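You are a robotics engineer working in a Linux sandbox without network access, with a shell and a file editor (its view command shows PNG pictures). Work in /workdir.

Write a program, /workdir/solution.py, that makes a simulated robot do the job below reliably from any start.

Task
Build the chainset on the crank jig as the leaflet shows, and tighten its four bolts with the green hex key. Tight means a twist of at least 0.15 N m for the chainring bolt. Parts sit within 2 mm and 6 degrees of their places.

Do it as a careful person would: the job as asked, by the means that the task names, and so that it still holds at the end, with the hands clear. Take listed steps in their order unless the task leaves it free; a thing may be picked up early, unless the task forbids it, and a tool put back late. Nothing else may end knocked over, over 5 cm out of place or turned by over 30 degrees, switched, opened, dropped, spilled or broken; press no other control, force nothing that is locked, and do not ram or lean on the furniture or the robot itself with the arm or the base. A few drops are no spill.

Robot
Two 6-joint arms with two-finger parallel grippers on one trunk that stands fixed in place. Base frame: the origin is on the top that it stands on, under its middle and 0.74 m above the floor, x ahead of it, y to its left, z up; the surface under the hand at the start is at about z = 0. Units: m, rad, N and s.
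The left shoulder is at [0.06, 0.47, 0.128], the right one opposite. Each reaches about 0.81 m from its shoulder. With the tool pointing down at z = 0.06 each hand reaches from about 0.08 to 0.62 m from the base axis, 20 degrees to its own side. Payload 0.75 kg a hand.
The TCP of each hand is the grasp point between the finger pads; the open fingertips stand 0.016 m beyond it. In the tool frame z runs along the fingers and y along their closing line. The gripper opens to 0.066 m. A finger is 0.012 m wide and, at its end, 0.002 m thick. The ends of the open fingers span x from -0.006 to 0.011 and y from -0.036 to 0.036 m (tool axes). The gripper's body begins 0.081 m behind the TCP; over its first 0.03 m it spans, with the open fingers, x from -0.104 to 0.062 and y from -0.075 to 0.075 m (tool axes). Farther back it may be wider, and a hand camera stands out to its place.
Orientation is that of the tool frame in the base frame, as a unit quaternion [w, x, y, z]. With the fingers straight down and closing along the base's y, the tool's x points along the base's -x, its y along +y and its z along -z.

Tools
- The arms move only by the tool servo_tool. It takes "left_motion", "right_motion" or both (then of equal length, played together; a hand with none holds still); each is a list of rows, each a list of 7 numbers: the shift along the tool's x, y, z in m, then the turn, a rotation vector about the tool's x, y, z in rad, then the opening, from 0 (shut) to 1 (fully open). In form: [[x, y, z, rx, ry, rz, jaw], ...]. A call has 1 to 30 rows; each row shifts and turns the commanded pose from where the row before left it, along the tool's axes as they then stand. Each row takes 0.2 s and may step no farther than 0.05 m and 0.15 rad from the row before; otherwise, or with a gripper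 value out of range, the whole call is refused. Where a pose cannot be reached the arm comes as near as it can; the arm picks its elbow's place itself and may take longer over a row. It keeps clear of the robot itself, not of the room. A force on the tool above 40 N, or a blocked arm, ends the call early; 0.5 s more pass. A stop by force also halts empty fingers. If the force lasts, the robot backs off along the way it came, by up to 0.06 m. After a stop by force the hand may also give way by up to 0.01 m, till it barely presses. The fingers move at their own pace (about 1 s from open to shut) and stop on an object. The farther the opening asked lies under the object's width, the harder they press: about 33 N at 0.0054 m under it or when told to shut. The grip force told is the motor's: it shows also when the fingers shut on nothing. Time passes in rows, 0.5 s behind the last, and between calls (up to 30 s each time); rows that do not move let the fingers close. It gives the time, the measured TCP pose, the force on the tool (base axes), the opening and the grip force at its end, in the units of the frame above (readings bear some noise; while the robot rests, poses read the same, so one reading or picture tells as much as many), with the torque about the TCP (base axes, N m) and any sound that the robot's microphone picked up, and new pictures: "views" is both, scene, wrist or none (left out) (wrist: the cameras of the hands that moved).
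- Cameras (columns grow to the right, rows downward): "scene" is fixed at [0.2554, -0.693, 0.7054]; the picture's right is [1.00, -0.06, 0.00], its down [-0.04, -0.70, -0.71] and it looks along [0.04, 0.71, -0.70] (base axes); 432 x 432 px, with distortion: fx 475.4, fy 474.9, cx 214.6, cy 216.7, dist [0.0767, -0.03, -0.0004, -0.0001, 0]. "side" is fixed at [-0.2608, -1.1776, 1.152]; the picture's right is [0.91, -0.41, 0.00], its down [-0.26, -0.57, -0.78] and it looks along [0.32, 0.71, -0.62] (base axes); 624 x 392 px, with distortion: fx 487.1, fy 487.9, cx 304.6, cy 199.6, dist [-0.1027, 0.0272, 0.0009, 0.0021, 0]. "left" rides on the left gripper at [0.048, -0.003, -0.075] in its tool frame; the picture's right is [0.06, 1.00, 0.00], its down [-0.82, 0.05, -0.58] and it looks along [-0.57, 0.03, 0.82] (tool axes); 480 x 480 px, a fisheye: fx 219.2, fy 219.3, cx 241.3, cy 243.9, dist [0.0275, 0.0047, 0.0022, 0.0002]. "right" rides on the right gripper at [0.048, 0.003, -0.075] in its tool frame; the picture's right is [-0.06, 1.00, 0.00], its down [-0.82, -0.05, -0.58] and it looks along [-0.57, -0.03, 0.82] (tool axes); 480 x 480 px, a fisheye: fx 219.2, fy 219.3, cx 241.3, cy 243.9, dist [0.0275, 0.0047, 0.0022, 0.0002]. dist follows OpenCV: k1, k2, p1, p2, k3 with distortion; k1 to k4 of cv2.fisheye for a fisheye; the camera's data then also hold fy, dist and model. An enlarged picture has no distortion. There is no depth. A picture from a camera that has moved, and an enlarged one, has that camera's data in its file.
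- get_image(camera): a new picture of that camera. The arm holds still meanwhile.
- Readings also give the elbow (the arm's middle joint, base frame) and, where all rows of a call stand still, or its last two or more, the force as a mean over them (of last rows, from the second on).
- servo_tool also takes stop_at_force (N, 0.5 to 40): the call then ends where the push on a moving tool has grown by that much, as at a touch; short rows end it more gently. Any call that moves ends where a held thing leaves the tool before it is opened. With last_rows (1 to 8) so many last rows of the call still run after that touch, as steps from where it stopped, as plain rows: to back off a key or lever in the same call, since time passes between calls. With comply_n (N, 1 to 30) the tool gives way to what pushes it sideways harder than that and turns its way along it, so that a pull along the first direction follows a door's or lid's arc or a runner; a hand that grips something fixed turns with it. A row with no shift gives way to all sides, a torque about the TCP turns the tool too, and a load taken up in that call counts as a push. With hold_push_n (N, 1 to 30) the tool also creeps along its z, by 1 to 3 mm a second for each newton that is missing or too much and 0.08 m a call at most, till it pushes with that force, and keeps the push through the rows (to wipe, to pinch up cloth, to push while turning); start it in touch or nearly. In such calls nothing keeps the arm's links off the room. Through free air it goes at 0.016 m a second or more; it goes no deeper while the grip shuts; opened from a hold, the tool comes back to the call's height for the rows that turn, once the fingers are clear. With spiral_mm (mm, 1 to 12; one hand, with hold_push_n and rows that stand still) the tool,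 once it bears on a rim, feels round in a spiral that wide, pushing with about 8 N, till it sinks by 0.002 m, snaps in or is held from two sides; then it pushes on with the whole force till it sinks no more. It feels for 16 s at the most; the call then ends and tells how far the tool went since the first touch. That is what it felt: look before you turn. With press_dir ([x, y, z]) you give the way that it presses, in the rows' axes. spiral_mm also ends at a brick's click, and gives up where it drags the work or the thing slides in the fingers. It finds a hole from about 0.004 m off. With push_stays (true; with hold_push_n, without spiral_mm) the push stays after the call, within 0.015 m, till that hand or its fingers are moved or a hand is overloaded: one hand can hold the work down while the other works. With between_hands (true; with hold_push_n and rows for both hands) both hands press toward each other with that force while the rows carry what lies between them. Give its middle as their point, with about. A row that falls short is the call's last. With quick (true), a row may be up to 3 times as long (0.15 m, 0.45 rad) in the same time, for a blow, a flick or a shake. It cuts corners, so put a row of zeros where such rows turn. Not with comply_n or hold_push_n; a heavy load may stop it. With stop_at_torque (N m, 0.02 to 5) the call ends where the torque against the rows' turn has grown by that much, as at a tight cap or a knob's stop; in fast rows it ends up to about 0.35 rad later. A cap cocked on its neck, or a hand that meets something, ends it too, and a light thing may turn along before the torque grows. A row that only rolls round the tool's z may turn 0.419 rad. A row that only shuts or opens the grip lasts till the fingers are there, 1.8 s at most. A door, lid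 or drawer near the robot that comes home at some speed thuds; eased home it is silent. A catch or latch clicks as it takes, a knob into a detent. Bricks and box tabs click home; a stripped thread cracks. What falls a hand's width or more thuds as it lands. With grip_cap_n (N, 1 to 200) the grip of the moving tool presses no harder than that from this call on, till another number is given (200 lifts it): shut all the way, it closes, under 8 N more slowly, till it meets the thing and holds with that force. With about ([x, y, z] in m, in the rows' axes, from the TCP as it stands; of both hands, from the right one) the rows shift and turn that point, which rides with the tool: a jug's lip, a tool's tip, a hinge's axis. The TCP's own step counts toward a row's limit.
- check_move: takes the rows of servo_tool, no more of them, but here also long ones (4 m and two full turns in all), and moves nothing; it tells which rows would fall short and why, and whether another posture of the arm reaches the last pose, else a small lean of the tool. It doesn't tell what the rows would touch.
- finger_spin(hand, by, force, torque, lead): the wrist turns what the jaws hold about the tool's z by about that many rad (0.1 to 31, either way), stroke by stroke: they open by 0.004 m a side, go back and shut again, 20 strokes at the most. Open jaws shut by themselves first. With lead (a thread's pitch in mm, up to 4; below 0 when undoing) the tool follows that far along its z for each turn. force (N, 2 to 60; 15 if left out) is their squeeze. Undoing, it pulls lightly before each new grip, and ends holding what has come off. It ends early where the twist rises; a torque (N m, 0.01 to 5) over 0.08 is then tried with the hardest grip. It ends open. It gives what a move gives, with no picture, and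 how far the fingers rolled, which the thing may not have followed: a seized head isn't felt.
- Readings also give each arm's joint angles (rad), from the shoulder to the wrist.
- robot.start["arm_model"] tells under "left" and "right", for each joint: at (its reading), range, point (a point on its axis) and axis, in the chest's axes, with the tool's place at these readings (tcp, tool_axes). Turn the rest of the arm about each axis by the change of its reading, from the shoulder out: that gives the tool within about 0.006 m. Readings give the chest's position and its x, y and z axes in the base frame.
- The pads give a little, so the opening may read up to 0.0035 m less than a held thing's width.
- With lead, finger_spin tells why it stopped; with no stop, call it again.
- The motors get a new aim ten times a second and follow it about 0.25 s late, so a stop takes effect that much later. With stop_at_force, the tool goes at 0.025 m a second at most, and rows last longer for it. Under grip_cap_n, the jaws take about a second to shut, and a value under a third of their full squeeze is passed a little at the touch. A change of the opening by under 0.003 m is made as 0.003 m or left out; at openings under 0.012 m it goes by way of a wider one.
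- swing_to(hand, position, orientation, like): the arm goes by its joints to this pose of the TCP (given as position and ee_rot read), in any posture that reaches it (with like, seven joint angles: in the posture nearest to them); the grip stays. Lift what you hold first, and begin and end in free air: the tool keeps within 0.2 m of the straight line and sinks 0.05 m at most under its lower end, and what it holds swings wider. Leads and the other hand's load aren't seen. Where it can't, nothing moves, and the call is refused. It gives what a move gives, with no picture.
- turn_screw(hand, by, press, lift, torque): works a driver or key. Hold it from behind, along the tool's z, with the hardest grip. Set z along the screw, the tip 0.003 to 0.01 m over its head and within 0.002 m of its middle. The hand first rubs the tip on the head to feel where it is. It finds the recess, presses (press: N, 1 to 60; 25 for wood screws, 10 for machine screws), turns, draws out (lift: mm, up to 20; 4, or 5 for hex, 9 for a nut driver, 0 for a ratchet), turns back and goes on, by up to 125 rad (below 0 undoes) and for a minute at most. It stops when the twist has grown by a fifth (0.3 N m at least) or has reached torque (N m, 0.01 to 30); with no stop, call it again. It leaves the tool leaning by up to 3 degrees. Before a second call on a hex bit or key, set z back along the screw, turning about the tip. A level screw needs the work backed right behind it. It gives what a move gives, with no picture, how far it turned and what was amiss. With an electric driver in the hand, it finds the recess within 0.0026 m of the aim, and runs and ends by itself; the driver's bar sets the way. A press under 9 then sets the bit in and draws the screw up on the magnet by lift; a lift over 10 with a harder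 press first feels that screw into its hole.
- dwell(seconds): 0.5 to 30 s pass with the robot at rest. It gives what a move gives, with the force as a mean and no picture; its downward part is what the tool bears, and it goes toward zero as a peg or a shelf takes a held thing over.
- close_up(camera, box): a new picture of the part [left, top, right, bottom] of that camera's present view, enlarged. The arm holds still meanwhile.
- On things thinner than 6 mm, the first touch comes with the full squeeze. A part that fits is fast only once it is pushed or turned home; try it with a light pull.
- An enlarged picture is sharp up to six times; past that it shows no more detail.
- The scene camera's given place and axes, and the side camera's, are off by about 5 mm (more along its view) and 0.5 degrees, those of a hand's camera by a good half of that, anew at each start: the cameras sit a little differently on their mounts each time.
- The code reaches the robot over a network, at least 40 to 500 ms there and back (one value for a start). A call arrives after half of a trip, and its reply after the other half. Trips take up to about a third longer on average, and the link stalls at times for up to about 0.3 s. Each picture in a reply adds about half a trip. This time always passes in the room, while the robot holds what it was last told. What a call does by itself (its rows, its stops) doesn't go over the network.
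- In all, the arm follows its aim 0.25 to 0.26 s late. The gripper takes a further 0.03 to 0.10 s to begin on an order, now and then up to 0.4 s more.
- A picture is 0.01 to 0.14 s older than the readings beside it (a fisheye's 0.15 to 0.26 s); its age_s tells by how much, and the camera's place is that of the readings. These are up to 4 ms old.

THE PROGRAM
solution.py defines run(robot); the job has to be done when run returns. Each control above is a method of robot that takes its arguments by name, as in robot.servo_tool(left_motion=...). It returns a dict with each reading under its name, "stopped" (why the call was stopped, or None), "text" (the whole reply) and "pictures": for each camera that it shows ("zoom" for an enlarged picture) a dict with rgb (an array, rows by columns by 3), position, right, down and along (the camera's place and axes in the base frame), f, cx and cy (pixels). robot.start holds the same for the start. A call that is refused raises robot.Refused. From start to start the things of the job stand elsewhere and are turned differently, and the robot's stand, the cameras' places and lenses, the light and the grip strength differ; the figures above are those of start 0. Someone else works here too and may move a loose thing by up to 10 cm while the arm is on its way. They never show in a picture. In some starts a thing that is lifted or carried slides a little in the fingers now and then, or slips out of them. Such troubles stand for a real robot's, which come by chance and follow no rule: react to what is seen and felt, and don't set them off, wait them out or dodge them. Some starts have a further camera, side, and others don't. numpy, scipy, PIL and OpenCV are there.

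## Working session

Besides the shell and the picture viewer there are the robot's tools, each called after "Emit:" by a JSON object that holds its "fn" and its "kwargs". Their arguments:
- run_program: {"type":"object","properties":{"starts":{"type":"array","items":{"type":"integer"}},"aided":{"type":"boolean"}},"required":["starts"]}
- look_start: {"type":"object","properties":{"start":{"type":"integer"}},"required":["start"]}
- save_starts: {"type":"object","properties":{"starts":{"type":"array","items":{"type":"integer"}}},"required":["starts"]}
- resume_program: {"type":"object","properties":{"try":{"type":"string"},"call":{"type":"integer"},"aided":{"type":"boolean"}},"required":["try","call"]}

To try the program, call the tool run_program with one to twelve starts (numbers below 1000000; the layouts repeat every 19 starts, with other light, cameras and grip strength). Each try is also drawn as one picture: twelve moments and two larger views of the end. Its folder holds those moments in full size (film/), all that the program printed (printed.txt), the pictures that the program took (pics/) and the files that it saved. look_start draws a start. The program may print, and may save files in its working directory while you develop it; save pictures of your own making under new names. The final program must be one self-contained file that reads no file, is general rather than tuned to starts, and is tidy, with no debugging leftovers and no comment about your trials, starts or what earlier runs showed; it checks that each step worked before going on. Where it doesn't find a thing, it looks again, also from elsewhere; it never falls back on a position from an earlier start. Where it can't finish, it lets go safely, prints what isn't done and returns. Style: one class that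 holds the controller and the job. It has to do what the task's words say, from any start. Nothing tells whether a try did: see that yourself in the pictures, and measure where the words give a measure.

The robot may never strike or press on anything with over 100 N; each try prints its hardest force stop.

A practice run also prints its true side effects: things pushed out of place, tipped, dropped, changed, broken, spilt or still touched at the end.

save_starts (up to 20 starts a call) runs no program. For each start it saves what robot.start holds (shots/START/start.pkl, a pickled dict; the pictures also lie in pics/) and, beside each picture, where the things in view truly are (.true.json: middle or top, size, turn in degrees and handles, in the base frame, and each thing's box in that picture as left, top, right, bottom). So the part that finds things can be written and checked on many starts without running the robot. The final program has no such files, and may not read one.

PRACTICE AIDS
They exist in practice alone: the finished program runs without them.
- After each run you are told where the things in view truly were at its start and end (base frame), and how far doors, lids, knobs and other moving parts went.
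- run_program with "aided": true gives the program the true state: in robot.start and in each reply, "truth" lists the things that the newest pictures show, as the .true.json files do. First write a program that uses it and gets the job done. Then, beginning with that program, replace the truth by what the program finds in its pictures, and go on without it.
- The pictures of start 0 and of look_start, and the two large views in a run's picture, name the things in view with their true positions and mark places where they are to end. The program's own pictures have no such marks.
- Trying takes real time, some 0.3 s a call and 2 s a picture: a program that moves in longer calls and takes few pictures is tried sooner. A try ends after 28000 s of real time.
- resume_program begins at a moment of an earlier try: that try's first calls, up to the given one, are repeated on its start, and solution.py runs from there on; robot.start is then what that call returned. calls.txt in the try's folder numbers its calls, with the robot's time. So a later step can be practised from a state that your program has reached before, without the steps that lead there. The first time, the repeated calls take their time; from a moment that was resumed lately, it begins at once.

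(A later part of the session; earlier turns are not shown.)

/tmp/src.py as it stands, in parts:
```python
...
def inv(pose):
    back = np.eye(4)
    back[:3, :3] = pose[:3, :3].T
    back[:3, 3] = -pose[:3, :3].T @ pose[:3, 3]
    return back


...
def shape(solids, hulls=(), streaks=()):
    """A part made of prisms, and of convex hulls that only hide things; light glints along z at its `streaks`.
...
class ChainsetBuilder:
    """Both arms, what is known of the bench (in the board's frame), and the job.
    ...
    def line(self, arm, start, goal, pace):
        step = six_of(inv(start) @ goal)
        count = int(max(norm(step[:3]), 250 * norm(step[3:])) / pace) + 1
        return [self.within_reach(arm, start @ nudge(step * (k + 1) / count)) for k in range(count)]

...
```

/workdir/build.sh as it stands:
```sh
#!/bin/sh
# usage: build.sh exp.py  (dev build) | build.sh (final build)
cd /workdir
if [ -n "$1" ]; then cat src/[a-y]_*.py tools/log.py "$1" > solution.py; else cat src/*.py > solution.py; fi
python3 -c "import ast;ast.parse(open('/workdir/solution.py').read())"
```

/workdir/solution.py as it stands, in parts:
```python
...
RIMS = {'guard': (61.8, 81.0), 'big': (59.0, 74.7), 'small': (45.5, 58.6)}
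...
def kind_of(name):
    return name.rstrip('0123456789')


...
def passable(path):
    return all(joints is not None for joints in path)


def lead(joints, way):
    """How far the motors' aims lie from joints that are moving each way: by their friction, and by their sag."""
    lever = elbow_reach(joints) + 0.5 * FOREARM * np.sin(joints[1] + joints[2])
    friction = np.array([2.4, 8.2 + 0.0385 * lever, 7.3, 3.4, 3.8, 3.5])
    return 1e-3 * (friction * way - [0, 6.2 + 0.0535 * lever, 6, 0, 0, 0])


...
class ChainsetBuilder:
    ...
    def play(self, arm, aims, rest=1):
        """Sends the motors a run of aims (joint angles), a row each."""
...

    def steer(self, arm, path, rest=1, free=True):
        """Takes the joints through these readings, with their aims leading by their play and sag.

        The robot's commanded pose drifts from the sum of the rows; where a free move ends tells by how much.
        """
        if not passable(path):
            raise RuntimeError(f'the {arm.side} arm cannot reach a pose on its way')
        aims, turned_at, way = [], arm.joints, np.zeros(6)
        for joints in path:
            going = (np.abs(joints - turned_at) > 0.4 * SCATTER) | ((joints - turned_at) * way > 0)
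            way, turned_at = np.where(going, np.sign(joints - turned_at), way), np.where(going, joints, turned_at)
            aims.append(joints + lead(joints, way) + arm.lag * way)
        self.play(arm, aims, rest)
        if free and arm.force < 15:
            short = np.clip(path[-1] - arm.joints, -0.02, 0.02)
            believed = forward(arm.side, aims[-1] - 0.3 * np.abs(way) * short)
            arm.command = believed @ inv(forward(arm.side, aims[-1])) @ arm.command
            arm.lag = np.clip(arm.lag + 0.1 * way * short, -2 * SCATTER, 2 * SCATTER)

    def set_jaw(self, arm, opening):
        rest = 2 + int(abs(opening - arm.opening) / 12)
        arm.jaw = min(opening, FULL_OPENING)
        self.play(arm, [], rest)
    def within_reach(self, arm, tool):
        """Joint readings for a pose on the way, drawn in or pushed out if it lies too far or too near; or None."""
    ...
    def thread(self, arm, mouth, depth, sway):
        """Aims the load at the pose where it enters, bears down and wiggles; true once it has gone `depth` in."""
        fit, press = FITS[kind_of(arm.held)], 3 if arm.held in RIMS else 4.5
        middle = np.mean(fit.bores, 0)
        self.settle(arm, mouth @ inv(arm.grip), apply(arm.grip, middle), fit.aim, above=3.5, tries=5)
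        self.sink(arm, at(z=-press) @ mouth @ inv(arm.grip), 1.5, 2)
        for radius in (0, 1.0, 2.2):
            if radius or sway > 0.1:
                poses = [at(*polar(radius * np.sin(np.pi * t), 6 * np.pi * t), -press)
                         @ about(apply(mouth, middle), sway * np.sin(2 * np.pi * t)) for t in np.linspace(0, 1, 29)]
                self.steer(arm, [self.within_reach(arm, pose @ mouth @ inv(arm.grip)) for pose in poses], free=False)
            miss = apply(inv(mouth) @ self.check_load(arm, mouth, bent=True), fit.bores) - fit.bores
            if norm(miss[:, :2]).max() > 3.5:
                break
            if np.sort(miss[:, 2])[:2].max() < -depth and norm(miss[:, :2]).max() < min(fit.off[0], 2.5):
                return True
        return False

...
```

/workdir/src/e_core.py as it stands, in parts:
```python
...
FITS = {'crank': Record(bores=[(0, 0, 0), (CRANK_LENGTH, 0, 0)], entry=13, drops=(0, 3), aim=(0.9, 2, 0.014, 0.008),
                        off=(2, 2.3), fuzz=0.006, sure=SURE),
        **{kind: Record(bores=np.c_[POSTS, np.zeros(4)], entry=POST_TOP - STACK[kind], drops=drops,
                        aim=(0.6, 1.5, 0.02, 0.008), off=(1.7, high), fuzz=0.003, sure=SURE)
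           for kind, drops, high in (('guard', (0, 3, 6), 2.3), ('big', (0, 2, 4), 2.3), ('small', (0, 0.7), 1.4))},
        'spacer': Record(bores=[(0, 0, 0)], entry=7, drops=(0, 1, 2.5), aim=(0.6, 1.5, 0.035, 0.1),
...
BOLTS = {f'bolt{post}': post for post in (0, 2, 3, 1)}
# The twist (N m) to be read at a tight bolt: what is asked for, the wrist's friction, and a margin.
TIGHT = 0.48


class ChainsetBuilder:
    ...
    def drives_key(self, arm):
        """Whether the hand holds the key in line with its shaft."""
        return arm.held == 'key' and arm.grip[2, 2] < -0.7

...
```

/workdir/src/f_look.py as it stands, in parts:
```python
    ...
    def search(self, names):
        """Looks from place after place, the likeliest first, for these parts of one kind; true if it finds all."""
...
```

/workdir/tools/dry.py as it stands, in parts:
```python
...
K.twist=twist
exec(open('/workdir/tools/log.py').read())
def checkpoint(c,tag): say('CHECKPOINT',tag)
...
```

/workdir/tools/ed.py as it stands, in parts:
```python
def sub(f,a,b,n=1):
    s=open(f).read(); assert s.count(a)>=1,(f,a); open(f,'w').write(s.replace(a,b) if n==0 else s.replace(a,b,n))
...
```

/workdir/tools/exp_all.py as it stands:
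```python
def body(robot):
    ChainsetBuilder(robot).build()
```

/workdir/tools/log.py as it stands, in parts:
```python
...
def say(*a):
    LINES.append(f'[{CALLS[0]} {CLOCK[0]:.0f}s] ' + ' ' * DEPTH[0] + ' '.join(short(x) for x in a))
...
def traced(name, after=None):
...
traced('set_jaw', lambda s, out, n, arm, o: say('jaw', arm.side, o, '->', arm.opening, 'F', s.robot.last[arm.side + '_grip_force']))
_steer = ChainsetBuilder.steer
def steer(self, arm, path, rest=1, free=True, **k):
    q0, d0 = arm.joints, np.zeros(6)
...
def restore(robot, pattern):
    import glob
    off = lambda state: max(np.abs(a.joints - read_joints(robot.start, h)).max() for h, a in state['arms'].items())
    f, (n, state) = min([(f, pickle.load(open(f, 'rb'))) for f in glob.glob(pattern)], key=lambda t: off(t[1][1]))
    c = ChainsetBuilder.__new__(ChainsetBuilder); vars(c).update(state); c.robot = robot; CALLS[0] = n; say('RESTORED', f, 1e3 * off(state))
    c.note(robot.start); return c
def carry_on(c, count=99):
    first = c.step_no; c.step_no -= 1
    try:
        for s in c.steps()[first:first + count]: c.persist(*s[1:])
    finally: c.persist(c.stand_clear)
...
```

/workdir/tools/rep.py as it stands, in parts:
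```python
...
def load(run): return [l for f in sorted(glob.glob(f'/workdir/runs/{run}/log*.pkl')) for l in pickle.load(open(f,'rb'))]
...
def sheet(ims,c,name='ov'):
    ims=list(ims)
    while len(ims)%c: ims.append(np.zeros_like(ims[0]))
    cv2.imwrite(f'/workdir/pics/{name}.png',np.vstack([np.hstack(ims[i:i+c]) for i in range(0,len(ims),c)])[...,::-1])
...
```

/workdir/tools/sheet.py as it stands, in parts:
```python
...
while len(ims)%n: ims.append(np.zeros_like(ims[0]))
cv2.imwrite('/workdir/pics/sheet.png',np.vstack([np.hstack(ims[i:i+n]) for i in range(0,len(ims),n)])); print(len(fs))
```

```bash
cd /workdir; cat > /tmp/s.py <<'EOF'
import re,glob,numpy as np
for d in sorted(glob.glob('runs/037_start*')):
    L=open(d+'/trace.txt').read().splitlines()
    on=False; cur=[]
    for l in L:
        m=re.search(r'>tighten (\w+)',l)
        if m: on=True; name=m.group(1); cur=[]
        m=re.search(r'twist (\S+) torque (\S+)',l)
        if on and m and m.group(1) in('0.30','0.10'): cur.append((m.group(1),float(m.group(2))))
        if '=tighten True' in l:
            free=[t for s,t in cur[:-1] if s=='0.30'][:-1]
            print(d[9:],name,'free %.2f..%.2f'%(min(free),max(free)) if free else 'free -          ',' '.join('%.2f'%t for s,t in cur[len(free):]))
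EOF
python3 /tmp/s.py
```

```text
start102 bolt0 free -           0.66
start102 bolt2 free 0.04..0.08 0.23 0.28 0.36 0.42 0.51
start102 bolt3 free -           0.35 0.47 0.51
start102 bolt1 free -0.01..0.04 0.18 0.25 0.31 0.41 0.45 0.54
start105 bolt0 free -           0.44 0.54
start105 bolt2 free 0.02..0.06 0.41 0.55
start105 bolt3 free 0.01..0.04 0.15 0.19 0.22 0.27 0.30 0.33 0.42 0.43 0.43 0.49
start105 bolt1 free -0.01..0.11 0.22 0.23 0.26 0.31 0.41 0.45 0.54
start76 bolt0 free -           0.47 0.58
start76 bolt2 free -0.02..0.08 0.45 0.49
start76 bolt3 free 0.00..0.12 0.22 0.24 0.28 0.26 0.33 0.36 0.40 0.39 0.51
start76 bolt1 free 0.01..0.02 0.18 0.18 0.20 0.23 0.26 0.28 0.34 0.42 0.45 0.49
start77 bolt0 free 0.01..0.10 0.27 0.32 0.36 0.42 0.45 0.49
start77 bolt2 free 0.08..0.08 0.35 0.35 0.43 0.46 0.53
start77 bolt3 free 0.11..0.11 0.33 0.40 0.44 0.45 0.51
start77 bolt1 free 0.00..0.08 0.20 0.26 0.31 0.41 0.43 0.46 0.52
start79 bolt0 free 0.12..0.12 0.33 0.36 0.52
start79 bolt2 free -           0.84
start79 bolt3 free 0.08..0.08 0.20 0.17 0.17 0.25 0.27 0.29 0.30 0.40 0.44 0.47 0.52
start79 bolt1 free -           0.62
start80 bolt0 free -           0.18 0.24 0.32 0.41 0.47 0.53
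start80 bolt2 free 0.02..0.02 0.25 0.28 0.37 0.45 0.54
start80 bolt3 free 0.00..0.11 0.23 0.28 0.29 0.35 0.33 0.44 0.46 0.47 0.50
start80 bolt1 free -           0.46 0.51
start86 bolt0 free -0.03..0.04 0.18 0.24 0.26 0.38 0.45 0.56
start86 bolt2 free 0.01..0.05 0.02 0.63
start86 bolt3 free 0.01..0.01 0.22 0.28 0.35 0.42 0.50
start86 bolt1 free 0.08..0.08 0.15 0.18 0.20 0.20 0.20 0.26 0.30 0.29 0.35 0.35 0.41 0.44 0.50
start93 bolt0 free -0.01..0.08 0.24 0.31 0.40 0.51
start93 bolt2 free -           0.62
start93 bolt3 free 0.11..0.11 0.17 0.20 0.25 0.29 0.33 0.38 0.35 0.39 0.45 0.41 0.46 0.53
start93 bolt1 free 0.01..0.11 0.27 0.27 0.31 0.36 0.38 0.41 0.49
start94 bolt0 free -0.03..0.08 0.32 0.38 0.41 0.50
start94 bolt2 free -0.01..0.09 0.22 0.31 0.34 0.43 0.51
start94 bolt3 free 0.00..0.04 0.29 0.36 0.42 0.46 0.54
start94 bolt1 free -           0.31 0.34 0.41 0.49
start95 bolt0 free 0.00..0.08 0.17 0.31 0.33 0.40 0.49
start95 bolt2 free -           0.28 0.37 0.41 0.46 0.56
start95 bolt3 free -0.01..0.09 0.27 0.32 0.41 0.48
start95 bolt1 free -           0.64
start97 bolt0 free 0.01..0.03 0.18 0.20 0.29 0.31 0.44 0.48
start97 bolt2 free -0.01..0.11 0.47 0.59
start97 bolt3 free 0.00..0.12 0.20 0.25 0.30 0.29 0.32 0.35 0.39 0.47 0.46 0.50
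start97 bolt1 free 0.01..0.13 0.20 0.24 0.27 0.30 0.33 0.38 0.46 0.52
start99 bolt0 free -0.01..0.05 0.24 0.27 0.33 0.43 0.49
start99 bolt2 free -           0.67
start99 bolt3 free 0.02..0.13 0.29 0.31 0.32 0.38 0.41 0.44 0.49
start99 bolt1 free -           0.60
```

```bash
cd /workdir; cat > /tmp/v.py <<'EOF'
import sys,cv2,numpy as np,json
run=sys.argv[1]; ns=sys.argv[2:]
def cam(n):
    j=json.load(open(f'/workdir/runs/{run}/pics/{n}_zoom.json')); 
    R=np.array([j['right'],j['down'],j['along']]); K=np.array([[j['f'],0,j['cx']],[0,j['f'],j['cy']],[0,0,1]]); return K,R
K0,R0=cam(ns[0]); ims=[]
for n in ns:
    im=cv2.imread(f'/workdir/runs/{run}/pics/{n}_zoom.png'); K,R=cam(n)
    H=K0@R0@R.T@np.linalg.inv(K); im=cv2.warpPerspective(im,H,im.shape[1::-1]); im=cv2.resize(im,(420,420))
    for k in range(0,420,60): cv2.line(im,(k,0),(k,419),(0,255,0),1); cv2.line(im,(0,k),(419,k),(0,255,0),1)
    cv2.putText(im,n,(3,16),0,0.55,(0,255,255),2); ims.append(im)
while len(ims)%3: ims.append(ims[0]*0)
cv2.imwrite('/workdir/pics/sheet.png',np.vstack([np.hstack(ims[i:i+3]) for i in range(0,len(ims),3)]))
EOF
cp /tmp/v.py tools/same.py; cat runs/039_start120/pics/803_zoom.json | head -c 600; python3 tools/same.py 039_start120 800 780 792 803 814 816
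```

```text
{"position": [0.206, -0.0649, 0.2104], "right": [0.9436, 0.3251, -0.0624], "down": [0.2651, -0.8549, -0.446], "along": [-0.1983, 0.4044, -0.8928], "f": 811.6, "cx": -353.8, "cy": 605.2, "age_s": 0.235}
```

View /workdir/pics/sheet.png

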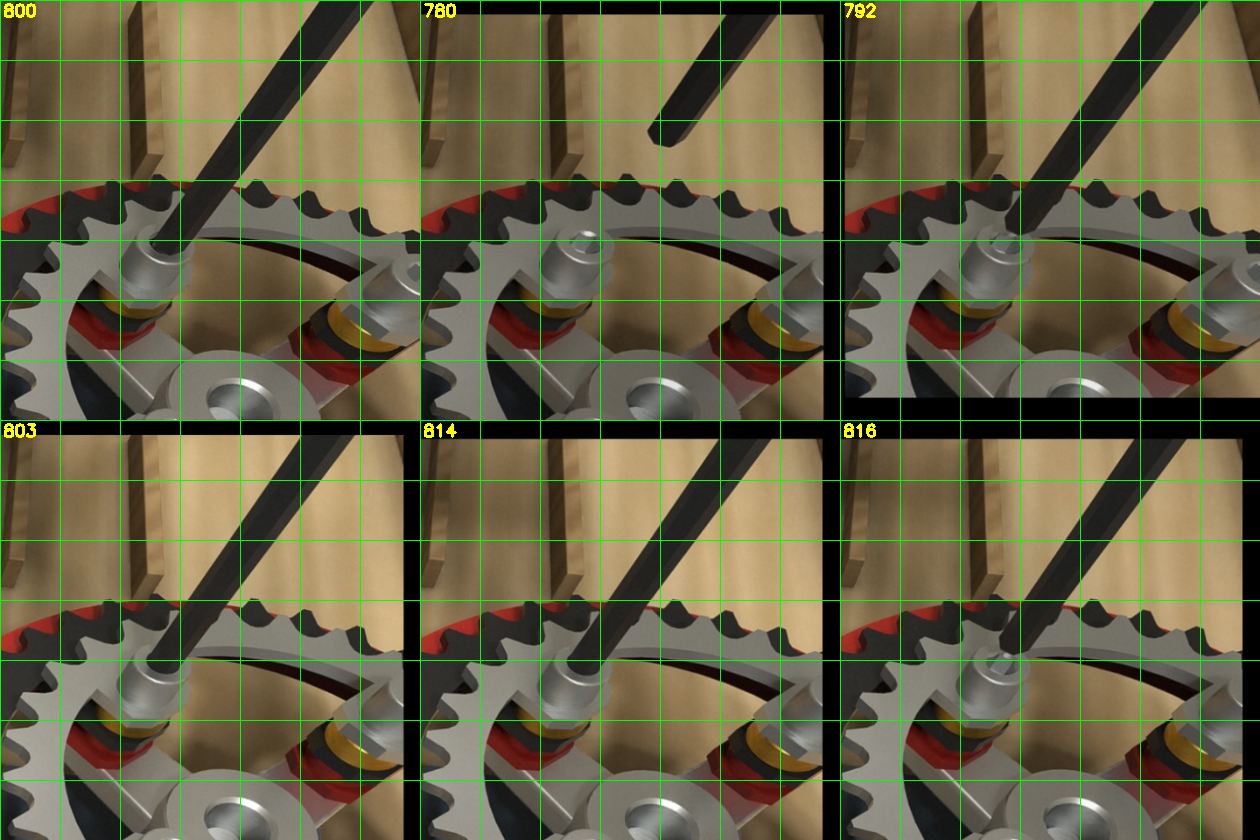

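```bash
cd /workdir; python3 tools/same.py 039_start120 832 820 829 838 842 844; sed -n 760,790p runs/039_start120/calls.txt | tr '\n' ';'
```

```text
760 1427.0 s servo_tool;761 1427.2 s close_up;762 1428.8 s servo_tool;763 1428.9 s close_up;764 1429.6 s close_up;765 1433.7 s servo_tool;766 1433.8 s close_up;767 1434.5 s close_up;768 1438.5 s servo_tool;769 1438.6 s close_up;770 1439.3 s close_up;771 1441.4 s servo_tool;772 1441.5 s close_up;773 1442.2 s close_up;774 1443.9 s servo_tool;775 1445.6 s servo_tool;776 1447.0 s servo_tool;777 1453.6 s servo_tool;778 1453.7 s close_up;779 1454.4 s close_up;780 1461.7 s servo_tool;781 1461.8 s close_up;782 1463.4 s close_up;783 1466.1 s servo_tool;784 1466.2 s close_up;785 1468.6 s servo_tool;786 1468.7 s close_up;787 1471.0 s servo_tool;788 1472.3 s servo_tool;789 1473.5 s servo_tool;790 1474.7 s servo_tool;
```

View /workdir/pics/sheet.png

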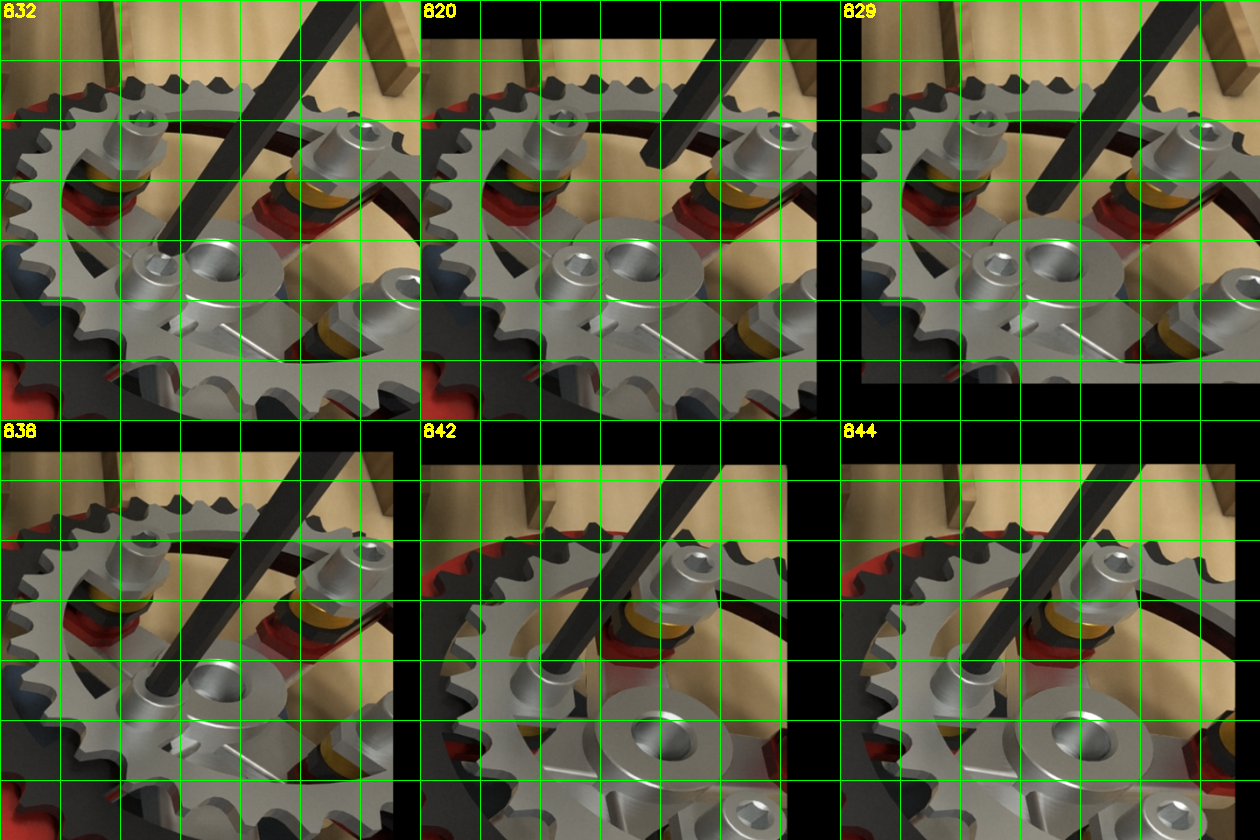

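```bash
cd /workdir; cat > /tmp/e.py <<'EOF'
exec(open('/workdir/tools/ed.py').read())
sub(G,'''    def steer(self, arm, path, rest=1, free=True):
        """Takes the joints through these readings, with their aims leading by their play and sag.

        The robot's commanded pose drifts from the sum of the rows; where a free move ends tells by how much.
        """
        if not passable(path):''','''    def aims_for(self, arm, path):
        """The motors' aims that take the joints through these readings: they lead by the joints' play and sag."""
        if not passable(path):''')
sub(G,'''            aims.append(joints + lead(joints, way) + arm.lag * way)
        self.play(arm, aims, rest)
''','''            aims.append(joints + lead(joints, way) + arm.lag * way)
        return aims

    def steer(self, arm, path, rest=1, free=True):
        """Takes the joints through these readings.

        The robot's commanded pose drifts from the sum of the rows; where a free move ends tells by how much.
        """
        aims = self.aims_for(arm, path)
        self.play(arm, aims, rest)
''')
sub(H,'''        """Aims the load at the pose where it enters, bears down and wiggles; true once it has gone `depth` in."""
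        fit, press = FITS[kind_of(arm.held)], 3 if arm.held in RIMS else 4.5
        middle = np.mean(fit.bores, 0)
''','''        """Aims the load at the pose where it enters, bears down and wiggles; true once it has gone `depth` in.

        The key wiggles bit by bit, and no farther once a bolt resists, since the loose jig would turn with it.
        """
        fit, press = FITS[kind_of(arm.held)], 3 if arm.held in RIMS else 4.5
        middle, driving = np.mean(fit.bores, 0), self.drives_key(arm)
''')
sub(H,'''                self.steer(arm, [self.within_reach(arm, pose @ mouth @ inv(arm.grip)) for pose in poses], free=False)
''','''                aims = self.aims_for(arm, [self.within_reach(arm, pose @ mouth @ inv(arm.grip)) for pose in poses])
                for bit in np.array_split(aims, 14 if driving else 1):
                    self.play(arm, bit)
                    if driving and arm.torque > SNUG:
                        return True
''')
sub(E,'''# The twist (N m) to be read at a tight bolt: what is asked for, the wrist's friction, and a margin.
TIGHT = 0.48
''','''# The twists (N m) read at a bolt that is down, and at a tight one: what is asked for, the wrist's friction and a margin.
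SNUG, TIGHT = 0.2, 0.48
''')
EOF
python3 /tmp/e.py; grep -n -A3 "def drives_key" src/e_core.py; grep -n "self.thread(" src/*.py; ./build.sh; awk 'length>120' solution.py; sed -n 60,88p tools/log.py | cut -c1-220; grep -h "CHECKPOINT 17" runs/037_start{102,79,93,99,95,76}/trace.txt
```

```text
76:    def drives_key(self, arm):
77-        """Whether the hand holds the key in line with its shaft."""
78-        return arm.held == 'key' and arm.grip[2, 2] < -0.7
79-
src/h_handle.py:177:            if self.thread(arm, mouth, min(1.6, 0.45 * fit.entry), 0.012):
src/i_bolts.py:148:        if not self.thread(left, over_head(0) @ left.grip, 1.5, 0.6):
# The twists (N m) read at a bolt that is down, and at a tight one: what is asked for, the wrist's friction and a margin.
    say('~match', view.n, callers(1), pieces[0].name if len(pieces) == 1 else len(pieces), 'score', float(m.score), 'n', m.count, m.step * D6)
    return m
_shade = finger_shade
def finger_shade(opening, *a):
    p = _shade(opening, *a); p.shape.opening = opening; return p
def traced(name, after=None):
    f = getattr(ChainsetBuilder, name)
    def wrapped(self, *a, **k):
        n0, t0 = CALLS[0], time.process_time()
        if after is None: say('>' + name, *a, *k.values())
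        DEPTH[0] += 1
        try: out = f(self, *a, **k)
        except RuntimeError as e:
            if not hasattr(e, 'told'): e.told = 1; say('MISHAP', e, 'in', name)
            raise
        finally: DEPTH[0] -= 1
        if after is None and out is not None: say('=' + name, out)
        elif after is True: say(name, *a, *k.values(), '->', out, '(cpu %.1f)' % (time.process_time() - t0))
        elif after: after(self, out, CALLS[0] - n0, *a, **k)
        return out
    setattr(ChainsetBuilder, name, wrapped)
for n in 'search take approach thread fit_on lay_down let_go recover hand_over start_bolt tighten clear_away'.split(): traced(n)
for n in 'plan identify measure check_seat check_load check_height hover find_board travel'.split(): traced(n, True)
traced('stand_by', lambda s, out, n, arm, p: say('stand_by', arm, arm.watching, s.camera(arm)[:3, 3] - p))
traced('measure_grip', lambda s, out, n, arm, w, v: say('grip', w.side, arm.held, six_of(arm.grip) * D6))
traced('twist', lambda s, out, n, arm, by, *a: say('twist', by, 'torque', arm.torque, 'roll', arm.joints[5], s.tool(arm)))
traced('settle', lambda s, out, n, arm, goal, point, *a, **k: say('settle', arm.side, out, n, apply(s.tool(arm), point) - apply(goal, point)))
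traced('sink', lambda s, out, n, arm, goal, *a, **k: say('sink', arm.side, n, (s.tool(arm) - goal)[:3, 3], 'F', s.robot.last[arm.side + '_contact_force']))
traced('set_jaw', lambda s, out, n, arm, o: say('jaw', arm.side, o, '->', arm.opening, 'F', s.robot.last[arm.side + '_grip_force']))
[629 1204s] CHECKPOINT 17 tightening bolt0
[634 1208s] CHECKPOINT 17 tightening bolt0
[629 1161s] CHECKPOINT 17 tightening bolt0
[598 1106s] CHECKPOINT 17 tightening bolt0
[594 1211s] CHECKPOINT 17 tightening bolt0
[614 1294s] CHECKPOINT 17 tightening bolt0
```

```bash
cd /workdir; cat > /tmp/e.py <<'EOF'
exec(open('/workdir/tools/ed.py').read())
sub(E,'''# The twists (N m) read at a bolt that is down, and at a tight one: what is asked for, the wrist's friction and a margin.
''','''# The twist (N m) read at a bolt that is just down, and at a tight one (0.15, the wrist's friction, and a margin).
''')
sub('/workdir/tools/log.py',"_steer = ChainsetBuilder.steer\n","""traced('play', lambda s, out, n, arm, aims, *a: say('bit torque', arm.torque, 'roll', arm.joints[5], 'F', arm.force) if s.drives_key(arm) and sys._getframe(2).f_code.co_name == 'thread' else None)
_steer = ChainsetBuilder.steer
""")
EOF
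cat tools/ed.py; python3 /tmp/e.py; head -12 tools/log.py | cut -c1-200; cat > exp.py <<'EOF'
def body(robot):
    c = restore(robot, '/workdir/runs/037_start79/ck_*.pkl')
    carry_on(c)
EOF
./build.sh exp.py; grep "CHECKPOINT 17" runs/037_start79/trace.txt
```

```text
def sub(f,a,b,n=1):
    s=open(f).read(); assert s.count(a)>=1,(f,a); open(f,'w').write(s.replace(a,b) if n==0 else s.replace(a,b,n))
def cut(f,a,b,new):
    s=open(f).read(); i=s.index(a); j=s.index(b,i) if b else len(s); open(f,'w').write(s[:i]+new+s[j:])
A,B,C,D,E,F,G,H,I,J=[f'/workdir/src/{n}.py' for n in 'a_geom b_parts c_vision d_arm e_core f_look g_move h_handle i_bolts j_job'.split()]
# ---- development logging (not part of the final program)
import pickle, time, traceback, sys, os
np.set_printoptions(precision=2, suppress=True, linewidth=200)
LOG, CALLS, LINES, OWNER, DEPTH, CHUNK, CLOCK = [], [0], [], [], [0], [0], [0.0]
D6 = np.repeat([1, 1 / DEG], 3)
def state_of(c, skip):
    state = {k: v for k, v in vars(c).items() if k not in skip}; keep = [(a.lens.rgb, a.lens.slopes) for a in c.arms.values()]
    for a in c.arms.values(): a.lens.rgb = a.lens.slopes = None
    out = pickle.dumps((CALLS[0], state))
    for a, k in zip(c.arms.values(), keep): a.lens.rgb, a.lens.slopes = k
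    return out
_note = ChainsetBuilder.note
[634 1208s] CHECKPOINT 17 tightening bolt0
```

```bash
cd /workdir; sed -n 630,638p runs/037_start79/calls.txt; grep -c . runs/037_start79/calls.txt; tail -2 runs/037_start79/trace.txt; head -3 runs/039_start120/calls.txt; grep -v "servo_tool\|close_up" runs/039_start120/calls.txt | head; ls runs/039_start120/pics | sort -n | head -30 | tr '\n' ' '
```

```text
630 1201.4 s servo_tool
631 1202.6 s servo_tool
632 1206.2 s servo_tool
633 1206.4 s close_up
634 1208.4 s servo_tool
635 1215.3 s servo_tool
636 1216.6 s servo_tool
637 1221.9 s servo_tool
638 1222.1 s close_up
859
[858 1609s] CHECKPOINT 23 end
[859 1615s] travel right <403.3 19.7 240.5 y-97 t179.9> -> None (cpu 0.1)
1 21.9 s swing_to
2 23.4 s swing_to
3 29.6 s servo_tool
1 21.9 s swing_to
2 23.4 s swing_to
000_left.json 000_left.png 000_right.json 000_right.png 000_scene.json 000_scene.png 000_side.json 000_side.png 006_zoom.json 006_zoom.png 007_zoom.json 007_zoom.png 010_zoom.json 010_zoom.png 011_zoom.json 011_zoom.png 014_zoom.json 014_zoom.png 018_zoom.json 018_zoom.png 019_zoom.json 019_zoom.png 022_zoom.json 022_zoom.png 023_zoom.json 023_zoom.png 026_zoom.json 026_zoom.png 029_zoom.json 029_zoom.png 
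```

Emit:
{"fn": "resume_program", "kwargs": {"try": "037_start79", "call": 634, "aided": true}}

```text
start 79: the program ran to its end; ended at 1217 s after 2 calls; force stops 0; side effects: none; picture: runs/040_start79/film.png
truly, at the start (base frame, m): crank arm middle [0.377, 0.013, 0.037], turned -83.0 degrees; chain guard middle [0.316, 0.269, 0.028], turned -83.0 degrees; big chainring middle [0.379, -0.217, 0.026], turned -83.0 degrees; small chainring middle [0.156, 0.209, 0.026], turned -83.0 degrees; chainring spacer middle [0.24, -0.204, 0.023], turned -83.0 degrees; chainring spacer middle [0.244, -0.239, 0.023], turned -83.0 degrees; chainring spacer middle [0.248, -0.275, 0.023], turned -83.0 degrees; chainring spacer middle [0.252, -0.311, 0.023], turned -83.0 degrees; chainring bolt middle [0.392, -0.329, 0.018], turned 52.0 degrees; chainring bolt middle [0.14, -0.081, 0.018], turned 15.0 degrees; chainring bolt middle [0.211, -0.228, 0.018], turned 75.0 degrees; chainring bolt middle [0.206, -0.358, 0.018], turned 132.0 degrees; hex key middle [0.309, -0.346, 0.064], turned 7.0 degrees; chainset board middle [0.278, -0.003, 0.024], turned -83.0 degrees; chainset leaflet middle [0.56, -0.005, 0.133], turned -84.0 degrees; crank jig middle [0.208, -0.051, 0.032], turned -83.0 degrees
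truly, at the end (base frame, m): crank arm middle [0.206, -0.048, 0.055], turned -84.0 degrees; chain guard middle [0.198, 0.022, 0.057], turned -84.0 degrees; big chainring middle [0.198, 0.022, 0.062], turned -84.0 degrees; small chainring middle [0.198, 0.022, 0.07], turned -84.0 degrees; chainring spacer middle [0.222, 0.051, 0.066], turned -158.0 degrees; chainring spacer middle [0.169, 0.046, 0.066], turned -140.0 degrees; chainring spacer middle [0.228, -0.002, 0.066], turned -128.0 degrees; chainring spacer middle [0.174, -0.008, 0.066], turned -129.0 degrees; chainring bolt middle [0.174, -0.008, 0.071], turned -42.0 degrees; chainring bolt middle [0.222, 0.052, 0.071], turned -26.0 degrees; chainring bolt middle [0.168, 0.046, 0.071], turned 17.0 degrees; chainring bolt middle [0.228, -0.001, 0.071], turned 32.0 degrees; hex key middle [0.306, -0.348, 0.064], turned 7.0 degrees; scrap tray middle [0.452, -0.697, 0.013], turned -83.0 degrees; crank jig middle [0.206, -0.053, 0.032], turned -83.0 degrees; chainset leaflet middle [0.56, -0.005, 0.133], turned -84.0 degrees
Traceback (most recent call last):
  File "solution.py", line 1493, in travel
    self.steer(arm, path)
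    ~~~~~~~~~~^^^^^^^^^^^
  File "solution.py", line 2199, in steer
    _steer(self, arm, path, rest, free, **k)
    ~~~~~~^^^^^^^^^^^^^^^^^^^^^^^^^^^^^^^^^^
  File "solution.py", line 1398, in steer
    believed = forward(arm.side, aims[-1] - 0.3 * np.abs(way) * short)
                                                         ^^^
NameError: name 'way' is not defined. Did you mean: 'say'?
real 5 cpu 1 mishaps 0
```

```bash
cd /workdir; cat > /tmp/e.py <<'EOF'
exec(open('/workdir/tools/ed.py').read())
sub(G,'''        """The motors' aims that take the joints through these readings: they lead by the joints' play and sag."""''',
'''        """The motors' aims for these joint readings, which lead by play and sag, and the way each joint turns last."""''')
sub(G,"        return aims\n","        return aims, way\n")
sub(G,"        aims = self.aims_for(arm, path)\n","        aims, way = self.aims_for(arm, path)\n")
sub(H,"aims = self.aims_for(arm, [self.within_reach(arm, pose @ mouth @ inv(arm.grip)) for pose in poses])","aims, _ = self.aims_for(arm, [self.within_reach(arm, pose @ mouth @ inv(arm.grip)) for pose in poses])")
EOF
python3 /tmp/e.py; ./build.sh; awk 'length>120' solution.py; cat > tools/names.py <<'EOF'
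import symtable,builtins,sys
src=open('/workdir/solution.py').read(); top=symtable.symtable(src,'s','exec')
g={s.get_name() for s in top.get_symbols() if s.is_assigned() or s.is_imported() or s.is_namespace()}|set(dir(builtins))
def walk(t):
    for s in t.get_symbols():
        if s.is_global() and s.is_referenced() and s.get_name() not in g: print('undefined',s.get_name(),'in',t.get_name())
    for c in t.get_children(): walk(c)
walk(top); print('names checked')
EOF
python3 tools/names.py; export OMP_NUM_THREADS=1; timeout 500 python3 tools/dry.py 3 | head -3; ./build.sh exp.py
```

```text
names checked
The chainset is built and its four bolts are tight.
== 3 calls 495 clock 1229 cpu 44 laydowns 0
    [178 452s] WARN right {'fing': -4.57} steer<steer<settle<pinch<pinch<take<advance
```

Emit:
{"fn": "resume_program", "kwargs": {"try": "037_start79", "call": 634, "aided": true}}

```text
start 79: the program ran to its end; ended at 1635 s after 268 calls; force stops 0; side effects: none; picture: runs/041_start79/film.png
truly, at the start (base frame, m): crank arm middle [0.377, 0.013, 0.037], turned -83.0 degrees; chain guard middle [0.316, 0.269, 0.028], turned -83.0 degrees; big chainring middle [0.379, -0.217, 0.026], turned -83.0 degrees; small chainring middle [0.156, 0.209, 0.026], turned -83.0 degrees; chainring spacer middle [0.24, -0.204, 0.023], turned -83.0 degrees; chainring spacer middle [0.244, -0.239, 0.023], turned -83.0 degrees; chainring spacer middle [0.248, -0.275, 0.023], turned -83.0 degrees; chainring spacer middle [0.252, -0.311, 0.023], turned -83.0 degrees; chainring bolt middle [0.392, -0.329, 0.018], turned 52.0 degrees; chainring bolt middle [0.14, -0.081, 0.018], turned 15.0 degrees; chainring bolt middle [0.211, -0.228, 0.018], turned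 75.0 degrees; chainring bolt middle [0.206, -0.358, 0.018], turned 132.0 degrees; hex key middle [0.309, -0.346, 0.064], turned 7.0 degrees; chainset board middle [0.278, -0.003, 0.024], turned -83.0 degrees; chainset leaflet middle [0.56, -0.005, 0.133], turned -84.0 degrees; crank jig middle [0.208, -0.051, 0.032], turned -83.0 degrees
truly, at the end (base frame, m): crank arm middle [0.206, -0.049, 0.055], turned -84.0 degrees; chain guard middle [0.198, 0.021, 0.057], turned -84.0 degrees; big chainring middle [0.198, 0.021, 0.062], turned -84.0 degrees; small chainring middle [0.198, 0.021, 0.07], turned -84.0 degrees; chainring spacer middle [0.169, 0.045, 0.066], turned -140.0 degrees; chainring spacer middle [0.175, -0.008, 0.066], turned -129.0 degrees; chainring bolt middle [0.174, -0.008, 0.071], turned -95.0 degrees; chainring bolt middle [0.222, 0.051, 0.071], turned -62.0 degrees; chainring bolt middle [0.168, 0.045, 0.071], turned -23.0 degrees; chainring bolt middle [0.228, -0.002, 0.071], turned -40.0 degrees; hex key middle [0.305, -0.347, 0.064], turned 7.0 degrees; scrap tray middle [0.452, -0.697, 0.013], turned -83.0 degrees; crank jig middle [0.206, -0.053, 0.032], turned -83.0 degrees; chainset leaflet middle [0.56, -0.005, 0.133], turned -84.0 degrees
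real 842 cpu 37 mishaps 0
```

```bash
cd /workdir; cat > tools/tq.py <<'EOF'
import re,glob,sys
for d in sorted(glob.glob('/workdir/runs/%s*'%sys.argv[1])):
    for l in open(d+'/trace.txt').read().splitlines():
        m=re.search(r'>tighten (\w+)',l)
        if m: print('\n'+d[-7:],m.group(1),end=': ')
        m=re.search(r'bit torque (\S+) roll (\S+)',l)
        if m: print('%d'%round(100*float(m.group(1))),end=' ')
        m=re.search(r'twist (\S+) torque (\S+)',l)
        if m and abs(float(m.group(1)))<0.35: print('%s%d'%({'0.30':'T','0.10':'t'}.get(m.group(1),'b'),round(100*float(m.group(2)))),end=' ')
        m=re.search(r'check_load left <\S+ \S+ (\S+) .* True -> <\S+ \S+ (\S+)',l)
        if m and float(m.group(1))>78: print('[%.1f]'%(float(m.group(2))-float(m.group(1))),end=' ')
        if '=tighten' in l or 'MISHAP' in l: print(l.split(']')[1],end=' ')
EOF
python3 tools/tq.py 041
```

```text
start79 bolt0: 
start79 bolt0: 
start79 bolt0: -2 1 -1 -1 -4 0 -2 4 -4 -2 -1 -5 -3 -5 [-4.9] T0 T1 T2 T7 T20 t27 t34 t45 t52 b-2 b-12 b0  =tighten True 
start79 bolt2: 0 -2 0 2 3 0 3 -1 -1 1 2 -3 -4 0 [0.5] -1 1 -1 -1 4 0 2 4 -1 -5 -1 -3 -2 -5 [-3.9] T-1 T3 T4 T27 t34 t38 t49 b-2 b-18 b0  =tighten True 
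start79 bolt3: 3 0 -4 1 1 -1 1 2 2 2 -2 -4 -1 1 [-0.4] -5 -4 0 3 -2 -3 7 25 T36 t50 b-2 b-18 b-1  =tighten True 
start79 bolt1: -3 -7 -2 3 11 26 T43 t47 t59 b-3 b-13 b4  =tighten True 
```

```bash
cd /workdir; ./build.sh; cp solution.py keep/solution_v3.py; cp tools/exp_all.py exp.py; ./build.sh exp.py
```

```text
(no output)
```

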